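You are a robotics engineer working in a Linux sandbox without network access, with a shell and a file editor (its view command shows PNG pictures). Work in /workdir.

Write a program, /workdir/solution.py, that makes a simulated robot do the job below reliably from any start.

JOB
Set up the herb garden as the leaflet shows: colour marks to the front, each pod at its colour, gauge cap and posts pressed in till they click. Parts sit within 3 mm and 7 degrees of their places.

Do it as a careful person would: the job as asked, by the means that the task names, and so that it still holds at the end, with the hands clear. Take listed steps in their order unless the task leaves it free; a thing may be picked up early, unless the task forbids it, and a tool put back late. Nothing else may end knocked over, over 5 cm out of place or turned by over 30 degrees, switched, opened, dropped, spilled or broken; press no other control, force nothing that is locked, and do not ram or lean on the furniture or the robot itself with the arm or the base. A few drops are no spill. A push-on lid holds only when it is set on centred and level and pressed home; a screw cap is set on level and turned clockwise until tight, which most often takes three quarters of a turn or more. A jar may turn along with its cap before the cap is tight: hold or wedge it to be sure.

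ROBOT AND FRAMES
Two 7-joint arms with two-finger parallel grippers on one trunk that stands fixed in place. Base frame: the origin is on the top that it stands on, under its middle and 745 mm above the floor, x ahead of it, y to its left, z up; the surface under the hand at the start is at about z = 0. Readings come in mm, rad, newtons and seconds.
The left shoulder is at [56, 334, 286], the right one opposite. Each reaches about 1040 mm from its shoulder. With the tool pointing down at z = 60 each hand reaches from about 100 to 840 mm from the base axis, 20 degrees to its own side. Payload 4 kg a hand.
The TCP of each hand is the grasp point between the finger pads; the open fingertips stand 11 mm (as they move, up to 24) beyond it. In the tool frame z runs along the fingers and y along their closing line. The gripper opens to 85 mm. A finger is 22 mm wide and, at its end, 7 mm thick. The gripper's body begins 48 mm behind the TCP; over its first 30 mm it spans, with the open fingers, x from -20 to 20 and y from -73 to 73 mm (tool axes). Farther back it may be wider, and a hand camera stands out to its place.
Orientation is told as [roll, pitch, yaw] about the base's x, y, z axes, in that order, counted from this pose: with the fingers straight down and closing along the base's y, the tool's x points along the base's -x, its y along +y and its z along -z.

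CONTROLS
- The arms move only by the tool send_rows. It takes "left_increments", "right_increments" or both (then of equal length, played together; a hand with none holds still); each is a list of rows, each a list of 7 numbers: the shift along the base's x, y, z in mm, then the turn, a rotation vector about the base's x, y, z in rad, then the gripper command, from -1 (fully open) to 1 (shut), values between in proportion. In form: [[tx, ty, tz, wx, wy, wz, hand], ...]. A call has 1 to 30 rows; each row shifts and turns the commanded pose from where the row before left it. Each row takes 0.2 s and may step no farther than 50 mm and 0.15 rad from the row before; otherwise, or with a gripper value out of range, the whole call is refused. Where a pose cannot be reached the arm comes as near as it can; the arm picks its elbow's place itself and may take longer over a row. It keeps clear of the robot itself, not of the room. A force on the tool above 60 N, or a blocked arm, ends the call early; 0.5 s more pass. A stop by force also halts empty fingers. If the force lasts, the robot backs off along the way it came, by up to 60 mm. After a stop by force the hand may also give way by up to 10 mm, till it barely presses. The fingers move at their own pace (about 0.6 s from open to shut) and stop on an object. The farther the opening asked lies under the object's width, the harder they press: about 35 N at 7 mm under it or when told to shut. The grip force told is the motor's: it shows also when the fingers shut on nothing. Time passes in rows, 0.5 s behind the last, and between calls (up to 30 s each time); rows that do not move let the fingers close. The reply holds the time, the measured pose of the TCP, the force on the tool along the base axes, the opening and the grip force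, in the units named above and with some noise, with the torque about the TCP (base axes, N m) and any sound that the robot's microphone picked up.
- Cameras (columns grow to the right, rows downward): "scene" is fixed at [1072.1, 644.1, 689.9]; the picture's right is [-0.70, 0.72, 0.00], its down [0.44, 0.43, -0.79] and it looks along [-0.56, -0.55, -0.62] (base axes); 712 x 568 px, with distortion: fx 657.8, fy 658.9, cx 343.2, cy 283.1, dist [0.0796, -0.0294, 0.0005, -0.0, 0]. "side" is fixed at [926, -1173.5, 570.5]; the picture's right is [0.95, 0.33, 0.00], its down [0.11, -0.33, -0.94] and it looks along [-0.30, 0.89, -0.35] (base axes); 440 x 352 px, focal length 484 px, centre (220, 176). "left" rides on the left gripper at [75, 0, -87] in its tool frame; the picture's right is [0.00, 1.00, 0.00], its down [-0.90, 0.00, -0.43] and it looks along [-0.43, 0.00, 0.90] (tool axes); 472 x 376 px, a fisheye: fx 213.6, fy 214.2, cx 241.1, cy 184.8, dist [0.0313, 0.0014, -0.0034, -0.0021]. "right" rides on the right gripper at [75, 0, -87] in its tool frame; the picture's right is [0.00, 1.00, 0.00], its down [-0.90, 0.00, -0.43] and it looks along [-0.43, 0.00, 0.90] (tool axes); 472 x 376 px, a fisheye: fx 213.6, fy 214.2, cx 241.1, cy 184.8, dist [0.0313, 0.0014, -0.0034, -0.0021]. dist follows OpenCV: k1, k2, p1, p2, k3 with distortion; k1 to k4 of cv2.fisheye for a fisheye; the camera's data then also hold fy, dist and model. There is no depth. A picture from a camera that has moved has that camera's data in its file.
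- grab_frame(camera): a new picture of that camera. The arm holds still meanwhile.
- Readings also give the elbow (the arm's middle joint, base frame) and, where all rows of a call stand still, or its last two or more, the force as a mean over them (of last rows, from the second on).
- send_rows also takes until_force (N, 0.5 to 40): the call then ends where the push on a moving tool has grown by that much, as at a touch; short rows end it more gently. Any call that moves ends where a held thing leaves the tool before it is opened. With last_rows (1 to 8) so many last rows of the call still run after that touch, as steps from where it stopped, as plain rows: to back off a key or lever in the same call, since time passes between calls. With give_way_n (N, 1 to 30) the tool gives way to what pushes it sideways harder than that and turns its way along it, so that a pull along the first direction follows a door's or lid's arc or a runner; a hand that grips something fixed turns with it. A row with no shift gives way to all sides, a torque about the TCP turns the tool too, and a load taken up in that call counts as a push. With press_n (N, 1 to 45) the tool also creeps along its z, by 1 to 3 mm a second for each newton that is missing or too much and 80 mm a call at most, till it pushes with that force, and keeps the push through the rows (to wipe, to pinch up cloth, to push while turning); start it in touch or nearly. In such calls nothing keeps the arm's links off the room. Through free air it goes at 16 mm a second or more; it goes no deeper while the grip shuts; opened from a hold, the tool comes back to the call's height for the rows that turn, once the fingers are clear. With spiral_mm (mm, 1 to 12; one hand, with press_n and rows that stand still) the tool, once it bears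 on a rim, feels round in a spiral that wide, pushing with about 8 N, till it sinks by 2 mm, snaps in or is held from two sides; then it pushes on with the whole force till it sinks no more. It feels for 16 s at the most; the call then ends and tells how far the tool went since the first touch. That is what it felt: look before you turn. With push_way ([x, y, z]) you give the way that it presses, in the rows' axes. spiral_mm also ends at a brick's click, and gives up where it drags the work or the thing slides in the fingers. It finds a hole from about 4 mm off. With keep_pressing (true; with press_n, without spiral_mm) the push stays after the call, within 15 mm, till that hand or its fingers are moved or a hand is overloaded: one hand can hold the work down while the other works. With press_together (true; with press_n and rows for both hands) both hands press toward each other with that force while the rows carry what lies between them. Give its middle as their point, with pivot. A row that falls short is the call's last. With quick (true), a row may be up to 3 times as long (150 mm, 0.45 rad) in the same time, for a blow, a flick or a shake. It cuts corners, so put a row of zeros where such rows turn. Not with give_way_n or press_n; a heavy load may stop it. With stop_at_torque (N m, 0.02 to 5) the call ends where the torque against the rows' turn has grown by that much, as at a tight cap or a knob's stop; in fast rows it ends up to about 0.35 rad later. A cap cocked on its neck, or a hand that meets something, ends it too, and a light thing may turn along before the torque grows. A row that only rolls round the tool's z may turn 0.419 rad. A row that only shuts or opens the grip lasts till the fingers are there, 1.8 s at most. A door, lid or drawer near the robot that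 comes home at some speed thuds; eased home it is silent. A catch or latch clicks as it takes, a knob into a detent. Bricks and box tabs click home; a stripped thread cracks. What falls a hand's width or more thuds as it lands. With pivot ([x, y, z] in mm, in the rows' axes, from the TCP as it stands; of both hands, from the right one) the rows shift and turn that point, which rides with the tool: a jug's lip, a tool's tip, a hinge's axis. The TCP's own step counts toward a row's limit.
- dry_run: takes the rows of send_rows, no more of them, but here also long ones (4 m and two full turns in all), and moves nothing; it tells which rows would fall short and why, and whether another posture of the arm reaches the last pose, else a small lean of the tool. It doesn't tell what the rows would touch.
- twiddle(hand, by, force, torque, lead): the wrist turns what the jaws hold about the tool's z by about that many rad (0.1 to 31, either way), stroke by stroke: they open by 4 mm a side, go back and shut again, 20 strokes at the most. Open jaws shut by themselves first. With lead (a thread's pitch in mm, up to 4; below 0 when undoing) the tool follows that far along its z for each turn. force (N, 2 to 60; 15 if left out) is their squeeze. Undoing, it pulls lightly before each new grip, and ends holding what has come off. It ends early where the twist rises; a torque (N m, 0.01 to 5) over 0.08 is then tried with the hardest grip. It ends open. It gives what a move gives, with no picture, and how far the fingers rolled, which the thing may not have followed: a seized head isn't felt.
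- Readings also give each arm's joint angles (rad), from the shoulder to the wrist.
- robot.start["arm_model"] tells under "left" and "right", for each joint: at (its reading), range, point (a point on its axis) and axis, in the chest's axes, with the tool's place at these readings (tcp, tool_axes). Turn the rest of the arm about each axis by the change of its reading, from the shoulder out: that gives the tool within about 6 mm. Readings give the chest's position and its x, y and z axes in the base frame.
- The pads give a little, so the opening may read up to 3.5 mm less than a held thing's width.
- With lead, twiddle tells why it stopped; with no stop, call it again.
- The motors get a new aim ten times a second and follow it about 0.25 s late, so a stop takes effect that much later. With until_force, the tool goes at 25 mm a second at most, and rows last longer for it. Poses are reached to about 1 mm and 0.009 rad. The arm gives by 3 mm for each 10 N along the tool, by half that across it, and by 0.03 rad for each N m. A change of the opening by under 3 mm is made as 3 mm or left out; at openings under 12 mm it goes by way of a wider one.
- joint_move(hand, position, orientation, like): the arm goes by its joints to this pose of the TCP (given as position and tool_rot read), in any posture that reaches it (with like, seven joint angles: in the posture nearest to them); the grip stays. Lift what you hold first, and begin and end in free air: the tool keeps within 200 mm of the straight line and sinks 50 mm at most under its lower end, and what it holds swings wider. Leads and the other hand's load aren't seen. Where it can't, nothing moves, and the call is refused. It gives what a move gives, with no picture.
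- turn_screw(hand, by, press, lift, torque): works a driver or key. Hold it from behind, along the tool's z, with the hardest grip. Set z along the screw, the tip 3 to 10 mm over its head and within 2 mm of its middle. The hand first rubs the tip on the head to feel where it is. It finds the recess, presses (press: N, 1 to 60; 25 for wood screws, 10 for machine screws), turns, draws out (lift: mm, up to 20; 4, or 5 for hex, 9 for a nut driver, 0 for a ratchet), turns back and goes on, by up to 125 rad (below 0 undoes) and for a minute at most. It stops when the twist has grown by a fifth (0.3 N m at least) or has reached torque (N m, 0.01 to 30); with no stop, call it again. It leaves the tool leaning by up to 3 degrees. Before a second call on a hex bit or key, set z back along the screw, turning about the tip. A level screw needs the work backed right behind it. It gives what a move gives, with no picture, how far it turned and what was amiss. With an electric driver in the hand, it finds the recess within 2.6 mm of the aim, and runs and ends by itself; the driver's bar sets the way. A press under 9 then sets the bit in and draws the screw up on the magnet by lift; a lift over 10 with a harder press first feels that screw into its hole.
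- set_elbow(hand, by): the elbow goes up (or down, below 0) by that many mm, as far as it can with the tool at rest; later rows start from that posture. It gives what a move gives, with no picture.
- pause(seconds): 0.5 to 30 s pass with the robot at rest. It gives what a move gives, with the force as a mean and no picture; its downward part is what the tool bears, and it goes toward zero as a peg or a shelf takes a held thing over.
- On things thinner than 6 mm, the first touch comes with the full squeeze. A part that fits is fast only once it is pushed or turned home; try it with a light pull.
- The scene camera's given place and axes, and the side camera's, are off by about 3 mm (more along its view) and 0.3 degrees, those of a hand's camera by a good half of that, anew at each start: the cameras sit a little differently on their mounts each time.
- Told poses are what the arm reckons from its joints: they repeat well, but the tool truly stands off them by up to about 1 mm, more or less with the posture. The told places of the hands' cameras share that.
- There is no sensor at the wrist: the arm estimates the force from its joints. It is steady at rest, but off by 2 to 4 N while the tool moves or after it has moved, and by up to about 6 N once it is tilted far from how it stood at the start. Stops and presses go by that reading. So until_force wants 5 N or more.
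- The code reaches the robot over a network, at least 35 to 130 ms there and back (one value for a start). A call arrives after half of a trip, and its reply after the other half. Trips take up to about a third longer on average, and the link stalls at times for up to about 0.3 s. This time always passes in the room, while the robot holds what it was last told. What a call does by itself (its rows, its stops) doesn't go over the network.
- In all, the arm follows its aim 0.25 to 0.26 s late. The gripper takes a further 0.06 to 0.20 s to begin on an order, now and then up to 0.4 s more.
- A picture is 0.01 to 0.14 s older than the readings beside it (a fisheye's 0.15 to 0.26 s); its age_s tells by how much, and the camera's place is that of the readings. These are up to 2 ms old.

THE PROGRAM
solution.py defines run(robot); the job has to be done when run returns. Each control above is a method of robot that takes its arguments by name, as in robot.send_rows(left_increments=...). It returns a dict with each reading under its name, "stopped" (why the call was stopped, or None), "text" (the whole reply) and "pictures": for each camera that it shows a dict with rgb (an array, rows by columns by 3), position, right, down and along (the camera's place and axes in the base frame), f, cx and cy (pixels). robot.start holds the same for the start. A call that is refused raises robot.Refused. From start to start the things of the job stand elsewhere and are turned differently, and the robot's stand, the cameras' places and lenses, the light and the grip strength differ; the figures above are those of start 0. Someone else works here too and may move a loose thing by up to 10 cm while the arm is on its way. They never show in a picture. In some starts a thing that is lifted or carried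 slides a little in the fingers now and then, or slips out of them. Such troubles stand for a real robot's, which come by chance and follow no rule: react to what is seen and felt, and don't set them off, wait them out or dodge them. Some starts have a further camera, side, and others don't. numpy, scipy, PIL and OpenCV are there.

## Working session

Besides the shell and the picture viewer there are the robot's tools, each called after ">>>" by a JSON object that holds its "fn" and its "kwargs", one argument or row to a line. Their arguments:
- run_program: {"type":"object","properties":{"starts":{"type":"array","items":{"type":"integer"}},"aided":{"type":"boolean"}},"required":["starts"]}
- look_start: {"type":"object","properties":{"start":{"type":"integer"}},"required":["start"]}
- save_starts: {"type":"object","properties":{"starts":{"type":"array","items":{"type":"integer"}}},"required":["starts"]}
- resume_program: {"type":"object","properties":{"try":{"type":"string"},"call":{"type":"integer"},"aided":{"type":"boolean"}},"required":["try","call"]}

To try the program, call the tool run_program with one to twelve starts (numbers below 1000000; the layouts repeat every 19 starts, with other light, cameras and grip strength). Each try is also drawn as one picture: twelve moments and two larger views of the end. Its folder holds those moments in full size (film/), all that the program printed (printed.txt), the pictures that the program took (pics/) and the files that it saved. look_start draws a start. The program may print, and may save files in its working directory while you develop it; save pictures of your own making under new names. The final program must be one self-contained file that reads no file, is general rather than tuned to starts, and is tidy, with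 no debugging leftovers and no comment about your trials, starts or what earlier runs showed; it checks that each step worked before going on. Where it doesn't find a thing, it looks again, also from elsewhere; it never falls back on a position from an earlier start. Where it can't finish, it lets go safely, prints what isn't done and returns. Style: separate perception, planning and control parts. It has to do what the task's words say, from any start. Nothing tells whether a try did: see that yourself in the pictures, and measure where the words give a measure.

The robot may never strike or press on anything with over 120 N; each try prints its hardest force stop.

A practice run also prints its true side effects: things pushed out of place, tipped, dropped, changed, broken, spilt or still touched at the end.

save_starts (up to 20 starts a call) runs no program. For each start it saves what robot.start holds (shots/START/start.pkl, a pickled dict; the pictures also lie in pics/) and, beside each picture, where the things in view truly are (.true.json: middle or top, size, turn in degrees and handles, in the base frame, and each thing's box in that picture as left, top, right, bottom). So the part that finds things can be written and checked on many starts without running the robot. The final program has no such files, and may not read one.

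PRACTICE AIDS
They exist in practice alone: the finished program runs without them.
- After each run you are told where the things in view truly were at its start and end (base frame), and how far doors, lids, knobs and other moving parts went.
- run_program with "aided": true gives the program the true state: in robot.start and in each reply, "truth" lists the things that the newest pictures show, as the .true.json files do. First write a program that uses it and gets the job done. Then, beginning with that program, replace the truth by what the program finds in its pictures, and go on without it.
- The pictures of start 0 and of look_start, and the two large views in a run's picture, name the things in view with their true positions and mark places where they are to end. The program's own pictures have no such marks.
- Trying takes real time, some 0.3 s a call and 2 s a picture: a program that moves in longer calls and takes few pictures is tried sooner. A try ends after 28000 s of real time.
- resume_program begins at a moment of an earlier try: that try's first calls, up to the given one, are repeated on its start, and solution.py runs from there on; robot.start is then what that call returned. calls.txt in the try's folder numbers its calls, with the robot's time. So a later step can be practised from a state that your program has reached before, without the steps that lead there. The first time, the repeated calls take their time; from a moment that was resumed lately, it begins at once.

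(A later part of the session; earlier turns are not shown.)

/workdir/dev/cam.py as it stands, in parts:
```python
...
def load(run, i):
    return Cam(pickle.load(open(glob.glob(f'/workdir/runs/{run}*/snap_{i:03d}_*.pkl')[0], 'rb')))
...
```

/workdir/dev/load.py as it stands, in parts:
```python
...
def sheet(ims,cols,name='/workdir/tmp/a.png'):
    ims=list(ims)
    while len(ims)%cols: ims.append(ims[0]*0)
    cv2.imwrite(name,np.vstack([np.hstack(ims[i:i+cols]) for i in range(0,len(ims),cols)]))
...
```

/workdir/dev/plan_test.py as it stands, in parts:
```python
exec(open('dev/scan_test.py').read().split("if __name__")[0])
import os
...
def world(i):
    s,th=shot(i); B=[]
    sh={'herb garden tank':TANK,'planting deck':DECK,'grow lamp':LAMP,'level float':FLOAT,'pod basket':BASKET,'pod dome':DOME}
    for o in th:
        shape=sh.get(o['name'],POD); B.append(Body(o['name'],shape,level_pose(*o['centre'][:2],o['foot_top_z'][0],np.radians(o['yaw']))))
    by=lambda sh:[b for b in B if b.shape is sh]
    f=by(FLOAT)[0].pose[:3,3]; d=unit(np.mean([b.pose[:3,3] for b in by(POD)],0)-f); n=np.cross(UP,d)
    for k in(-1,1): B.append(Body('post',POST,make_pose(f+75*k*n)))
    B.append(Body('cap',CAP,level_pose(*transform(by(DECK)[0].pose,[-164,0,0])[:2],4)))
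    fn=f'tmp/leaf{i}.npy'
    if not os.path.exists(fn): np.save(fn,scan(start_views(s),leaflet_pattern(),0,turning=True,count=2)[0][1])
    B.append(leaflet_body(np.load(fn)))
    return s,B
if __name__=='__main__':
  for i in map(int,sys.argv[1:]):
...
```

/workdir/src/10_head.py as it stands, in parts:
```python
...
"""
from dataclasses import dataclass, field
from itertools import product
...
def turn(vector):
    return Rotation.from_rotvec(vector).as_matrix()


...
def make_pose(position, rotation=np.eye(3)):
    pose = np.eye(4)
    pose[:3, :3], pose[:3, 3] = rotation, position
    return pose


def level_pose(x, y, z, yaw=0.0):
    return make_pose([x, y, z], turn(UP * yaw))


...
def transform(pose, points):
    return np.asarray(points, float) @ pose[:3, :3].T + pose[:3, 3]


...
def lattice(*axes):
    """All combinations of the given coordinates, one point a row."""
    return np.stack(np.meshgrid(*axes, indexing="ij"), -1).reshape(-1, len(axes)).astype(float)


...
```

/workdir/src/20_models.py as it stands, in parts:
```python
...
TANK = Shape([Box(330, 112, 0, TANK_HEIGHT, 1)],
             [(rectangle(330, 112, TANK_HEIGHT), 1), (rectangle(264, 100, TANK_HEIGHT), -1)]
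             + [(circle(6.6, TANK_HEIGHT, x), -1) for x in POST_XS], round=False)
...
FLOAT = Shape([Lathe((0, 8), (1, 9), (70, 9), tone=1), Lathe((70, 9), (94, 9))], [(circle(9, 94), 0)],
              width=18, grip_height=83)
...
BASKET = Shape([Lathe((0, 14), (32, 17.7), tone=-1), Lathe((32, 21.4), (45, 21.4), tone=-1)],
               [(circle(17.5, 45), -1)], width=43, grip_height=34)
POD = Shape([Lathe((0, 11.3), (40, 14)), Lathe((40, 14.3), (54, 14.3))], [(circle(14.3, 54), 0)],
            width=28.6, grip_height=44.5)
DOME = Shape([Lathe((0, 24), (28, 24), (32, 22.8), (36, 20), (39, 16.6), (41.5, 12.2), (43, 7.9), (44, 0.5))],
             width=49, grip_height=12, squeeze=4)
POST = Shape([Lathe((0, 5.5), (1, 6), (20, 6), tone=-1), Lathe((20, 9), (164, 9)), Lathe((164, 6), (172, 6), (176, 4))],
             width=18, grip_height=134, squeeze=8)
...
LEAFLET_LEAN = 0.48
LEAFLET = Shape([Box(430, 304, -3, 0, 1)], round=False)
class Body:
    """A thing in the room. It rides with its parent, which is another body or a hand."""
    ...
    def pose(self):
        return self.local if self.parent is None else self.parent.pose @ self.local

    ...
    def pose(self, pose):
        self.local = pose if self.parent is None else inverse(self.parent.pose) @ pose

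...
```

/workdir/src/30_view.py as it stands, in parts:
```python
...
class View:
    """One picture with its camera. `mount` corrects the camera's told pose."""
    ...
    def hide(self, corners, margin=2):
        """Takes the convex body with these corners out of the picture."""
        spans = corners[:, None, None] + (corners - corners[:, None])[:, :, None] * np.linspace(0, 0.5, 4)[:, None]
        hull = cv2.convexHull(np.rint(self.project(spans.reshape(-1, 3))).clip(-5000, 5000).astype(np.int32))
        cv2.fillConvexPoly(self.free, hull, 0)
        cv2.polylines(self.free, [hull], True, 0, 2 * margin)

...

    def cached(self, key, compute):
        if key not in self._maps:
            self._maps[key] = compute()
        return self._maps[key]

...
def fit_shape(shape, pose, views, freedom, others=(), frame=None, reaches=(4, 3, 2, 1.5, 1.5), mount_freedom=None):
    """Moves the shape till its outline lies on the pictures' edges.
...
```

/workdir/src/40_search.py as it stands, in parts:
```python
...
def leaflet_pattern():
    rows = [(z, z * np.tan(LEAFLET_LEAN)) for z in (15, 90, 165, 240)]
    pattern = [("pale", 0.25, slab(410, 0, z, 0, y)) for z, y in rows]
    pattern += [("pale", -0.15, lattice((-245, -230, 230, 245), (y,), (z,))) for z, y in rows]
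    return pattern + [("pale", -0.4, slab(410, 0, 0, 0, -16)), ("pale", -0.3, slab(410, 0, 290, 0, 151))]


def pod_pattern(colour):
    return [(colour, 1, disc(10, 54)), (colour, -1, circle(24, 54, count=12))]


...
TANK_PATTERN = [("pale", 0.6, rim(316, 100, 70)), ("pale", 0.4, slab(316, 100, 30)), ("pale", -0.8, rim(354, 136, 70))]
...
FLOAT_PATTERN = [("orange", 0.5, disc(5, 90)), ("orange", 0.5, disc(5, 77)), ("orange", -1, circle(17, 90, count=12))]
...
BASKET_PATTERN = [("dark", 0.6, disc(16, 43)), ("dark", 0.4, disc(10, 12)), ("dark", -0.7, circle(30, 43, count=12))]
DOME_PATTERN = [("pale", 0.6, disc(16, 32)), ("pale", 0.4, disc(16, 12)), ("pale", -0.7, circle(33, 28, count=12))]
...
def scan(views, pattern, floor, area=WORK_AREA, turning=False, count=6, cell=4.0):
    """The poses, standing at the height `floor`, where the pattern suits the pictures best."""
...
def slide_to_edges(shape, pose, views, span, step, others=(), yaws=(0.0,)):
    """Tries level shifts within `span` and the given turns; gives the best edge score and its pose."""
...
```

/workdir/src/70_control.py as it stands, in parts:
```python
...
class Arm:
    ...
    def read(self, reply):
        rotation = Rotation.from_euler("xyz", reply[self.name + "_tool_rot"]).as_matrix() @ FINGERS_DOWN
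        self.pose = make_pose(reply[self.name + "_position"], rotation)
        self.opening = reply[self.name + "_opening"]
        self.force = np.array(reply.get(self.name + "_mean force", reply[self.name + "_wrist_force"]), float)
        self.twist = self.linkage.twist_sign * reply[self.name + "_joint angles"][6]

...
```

```bash
cd /workdir; cat >> dev/load.py <<'E'
def revive(d):
    v=View.__new__(View); v.__dict__.update(d); v._maps={}; return v
def views(run):
    o=pickle.load(open(glob.glob(f'/workdir/runs/{run}/views.pkl')[0],'rb'))
    return {k:([revive(d) for d in vs] if k not in('truth','calhand') else vs) for k,vs in o.items()}
def pic(v,size=(472,376)):
    return cv2.resize((255*(v.image[...,::-1].clip(0,255)/255)**0.8*(0.55+0.45*v.free[...,None])+np.array([60,0,0])*(1-v.free[...,None])).clip(0,255).astype(np.uint8),size,interpolation=cv2.INTER_AREA)
E
python - <<'E'
exec(open('dev/load.py').read())
ims=[]
for r in('006_start16','006_start13','006_start7'):
    o=views(r); ims+=[pic(o['kit'][0]),pic(o['deck'][1]),pic(o['cal'][0]),pic(o['fixed'][0])]
sheet(ims,4)
E
```

```text
(no output)
```

View /workdir/tmp/a.png

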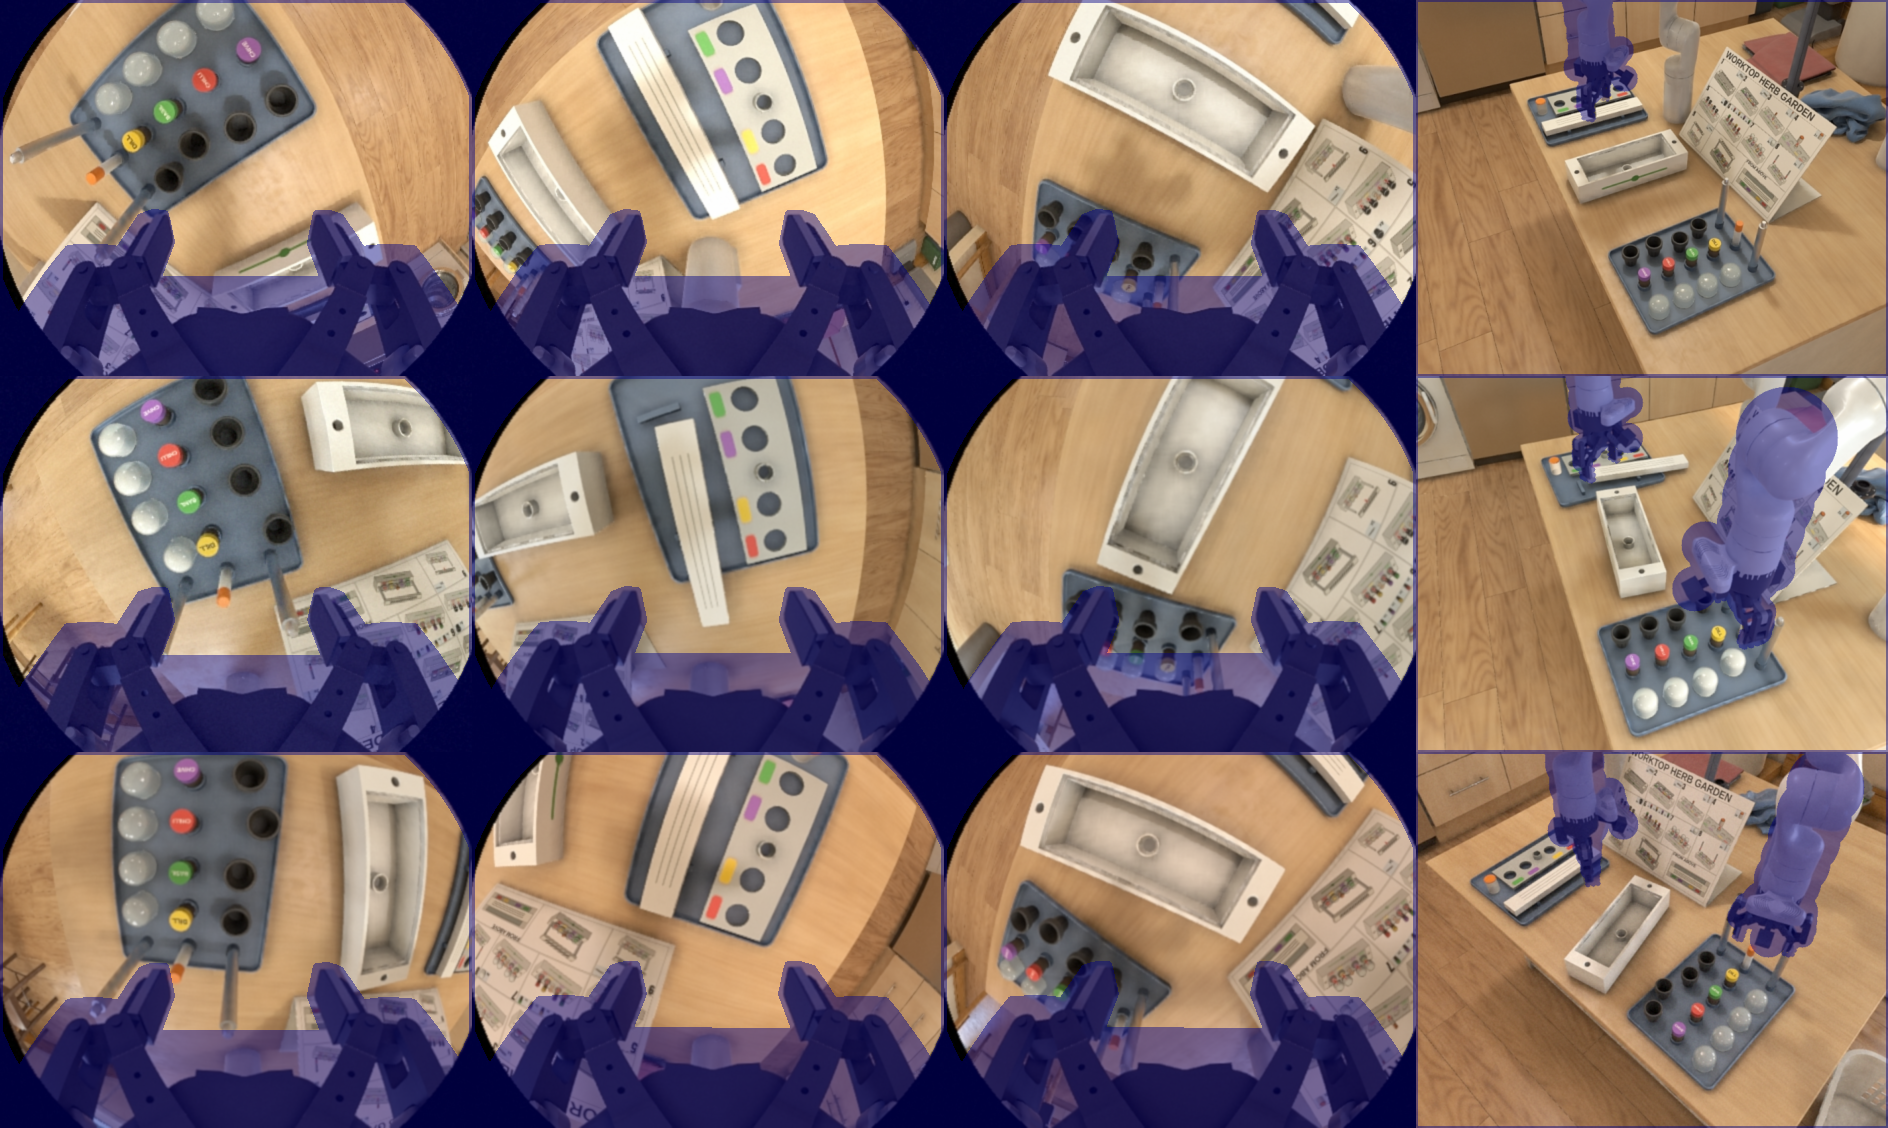

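```bash
cd /workdir; python - <<'E'
p='/workdir/src/30_view.py'; s=open(p).read()
s=s.replace('''    def cached(self, key, compute):''','''    def without(self, bodies):
        """The same picture with these bodies taken out of it."""
        view = copy.copy(self)
        view.free = self.free.copy()
        for body in bodies:
            for solid in body.shape.solids:
                corners = transform(body.pose, solid.vertices[::max(len(solid.vertices) // 24, 1)])
                if ((corners - self.eye) @ self.pose[:3, 2] > 0).any():
                    view.hide(corners, 1)
        return view

    def cached(self, key, compute):''')
open(p,'w').write(s)
p='/workdir/src/10_head.py'; s=open(p).read()
s=s.replace("from dataclasses","import copy\nfrom dataclasses")
open(p,'w').write(s)
E
cat > dev/t1.py <<'E'
exec(open('dev/plan_test.py').read().split("if __name__=='__main__':")[0].replace("if __name__","if 0 and __name__") if 0 else open('dev/load.py').read())
def leaflet_body(foot): return Body('leaflet',LEAFLET,foot@make_pose([0,0,0],turn([np.pi/2-LEAFLET_LEAN,0,0]))@level_pose(0,152,0))
for r in('006_start16','006_start13','006_start7'):
    o=views(r); th=o['truth']; F=o['first']
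    tank=Body('tank',TANK,scan(F,TANK_PATTERN,0,turning=True)[0][1]); leaf=leaflet_body(scan(F,leaflet_pattern(),0,turning=True)[0][1])
    kit=np.mean([t['centre'] for t in th if t['name'].endswith(' pod')],0); area=((kit[0]-280,kit[0]+280),(kit[1]-280,kit[1]+280))
    V=o['kit']+o['fixed'][:1]; M=[v.without([tank,leaf]) for v in V]
    print(r)
    for name,shape,pat in[('pod basket',BASKET,BASKET_PATTERN),('pod dome',DOME,DOME_PATTERN),('level float',FLOAT,FLOAT_PATTERN),('basil pod',POD,pod_pattern('green'))]:
        t0=time.time(); out=[]
        for sc,p in scan(M,pat,4,area,count=8):
            es,p2=slide_to_edges(shape,p,V,8,2,[tank,leaf]); f=fit_shape(shape,p2,V,[3,3,1,.005,.005,1e-6],[tank,leaf],reaches=(3,2,1.5))
            e=min(np.linalg.norm(f.pose[:2,3]-t['centre'][:2]) for t in th if t['name']==name)
            out.append(f"{'*' if e<6 else ''}{sc:.2f}/{es:.2f}/{f.support:.2f}"+(f'e{e:.1f}' if e<6 else ''))
        print(' ',name,' '.join(out),round(time.time()-t0,1))
    t0=time.time(); res=[]
    for x,y in lattice(np.arange(*area[0],40),np.arange(*area[1],40)):
        res.append(slide_to_edges(POST,level_pose(x,y,4),V,21,3,[tank,leaf]))
    res.sort(key=lambda r:-r[0]); fl=[t['centre'] for t in th if t['name']=='level float'][0]; out=[]
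    for es,p in res[:8]:
        f=fit_shape(POST,p,V,[3,3,1,.005,.005,1e-6],[tank,leaf],reaches=(3,2,1.5)); out.append(f"{es:.2f}/{f.support:.2f}@{(f.pose[:2,3]-fl[:2]).round()}")
    print('  post',' '.join(out),round(time.time()-t0,1))
E
python dev/t1.py
```

```text
006_start16
  pod basket *0.82/0.43/0.59e1.4 *0.79/0.43/0.62e1.0 *0.71/0.43/0.70e0.7 *0.71/0.44/0.66e1.0 0.13/0.26/0.28 0.12/0.25/0.34 0.11/0.22/0.27 0.4
  pod dome *0.90/0.42/0.71e0.1 *0.89/0.47/0.64e0.6 *0.89/0.48/0.66e0.3 *0.88/0.49/0.63e1.0 0.75/0.15/0.29 0.54/0.10/0.42 0.27/0.10/0.38 0.26/0.02/0.39 0.2
  level float *0.80/0.27/0.60e0.6 0.1
  basil pod *0.88/0.46/0.72e0.2 0.1
  post 0.34/0.68@[50. 59.] 0.30/0.43@[-101.  -56.] 0.26/0.57@[-51. -54.] 0.26/0.50@[-85. -55.] 0.24/0.42@[44. 77.] 0.22/0.40@[-76. -37.] 0.22/0.41@[-139.  -65.] 0.22/0.48@[-56. -51.] 2.5
006_start13
  pod basket *0.85/0.52/0.64e3.6 *0.70/0.43/0.71e4.7 *0.69/0.42/0.68e4.1 *0.66/0.37/0.63e5.4 0.33/0.08/0.43 0.31/0.18/0.56 0.27/0.19/0.37 0.24/0.20/0.44 0.3
  pod dome *0.97/0.44/0.56e3.7 *0.96/0.44/0.57e4.1 *0.95/0.50/0.65e4.5 *0.95/0.49/0.59e5.2 0.42/0.11/0.39 0.17/-0.03/0.40 0.17/0.07/0.47 0.15/0.06/0.38 0.2
  level float *0.83/0.38/0.63e2.8 0.1
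  basil pod *0.74/0.42/0.58e3.9 0.1
  post 0.33/0.50@[-71. -69.] 0.29/0.44@[-28. -72.] 0.29/0.60@[ 2. 75.] 0.29/0.34@[358. -60.] 0.27/0.35@[358. -59.] 0.26/0.38@[ 358. -172.] 0.26/0.38@[358.  11.] 0.26/0.30@[341.  25.] 2.3
006_start7
  pod basket *0.78/0.46/0.57e1.3 *0.78/0.46/0.70e1.9 *0.76/0.44/0.59e1.9 *0.75/0.42/0.70e2.6 0.26/0.06/0.16 0.23/0.14/0.27 0.21/0.23/0.21 0.19/0.30/0.29 0.4
  pod dome *0.93/0.44/0.55e2.0 *0.92/0.43/0.69e1.2 *0.92/0.39/0.56e1.3 *0.91/0.42/0.60e1.9 0.33/0.11/0.33 0.19/-0.04/0.36 0.14/-0.01/0.30 0.12/-0.03/0.41 0.2
  level float *0.76/0.26/0.64e0.4 0.1
  basil pod *0.83/0.38/0.67e1.0 0.1
  post 0.28/0.39@[-26. -75.] 0.25/0.60@[ -0. -75.] 0.24/0.65@[ 2. 75.] 0.23/0.43@[-28.  77.] 0.22/0.29@[-58. -73.] 0.22/0.34@[-56.  77.] 0.19/0.24@[-98. -70.] 0.19/0.41@[302. 112.] 2.4
```

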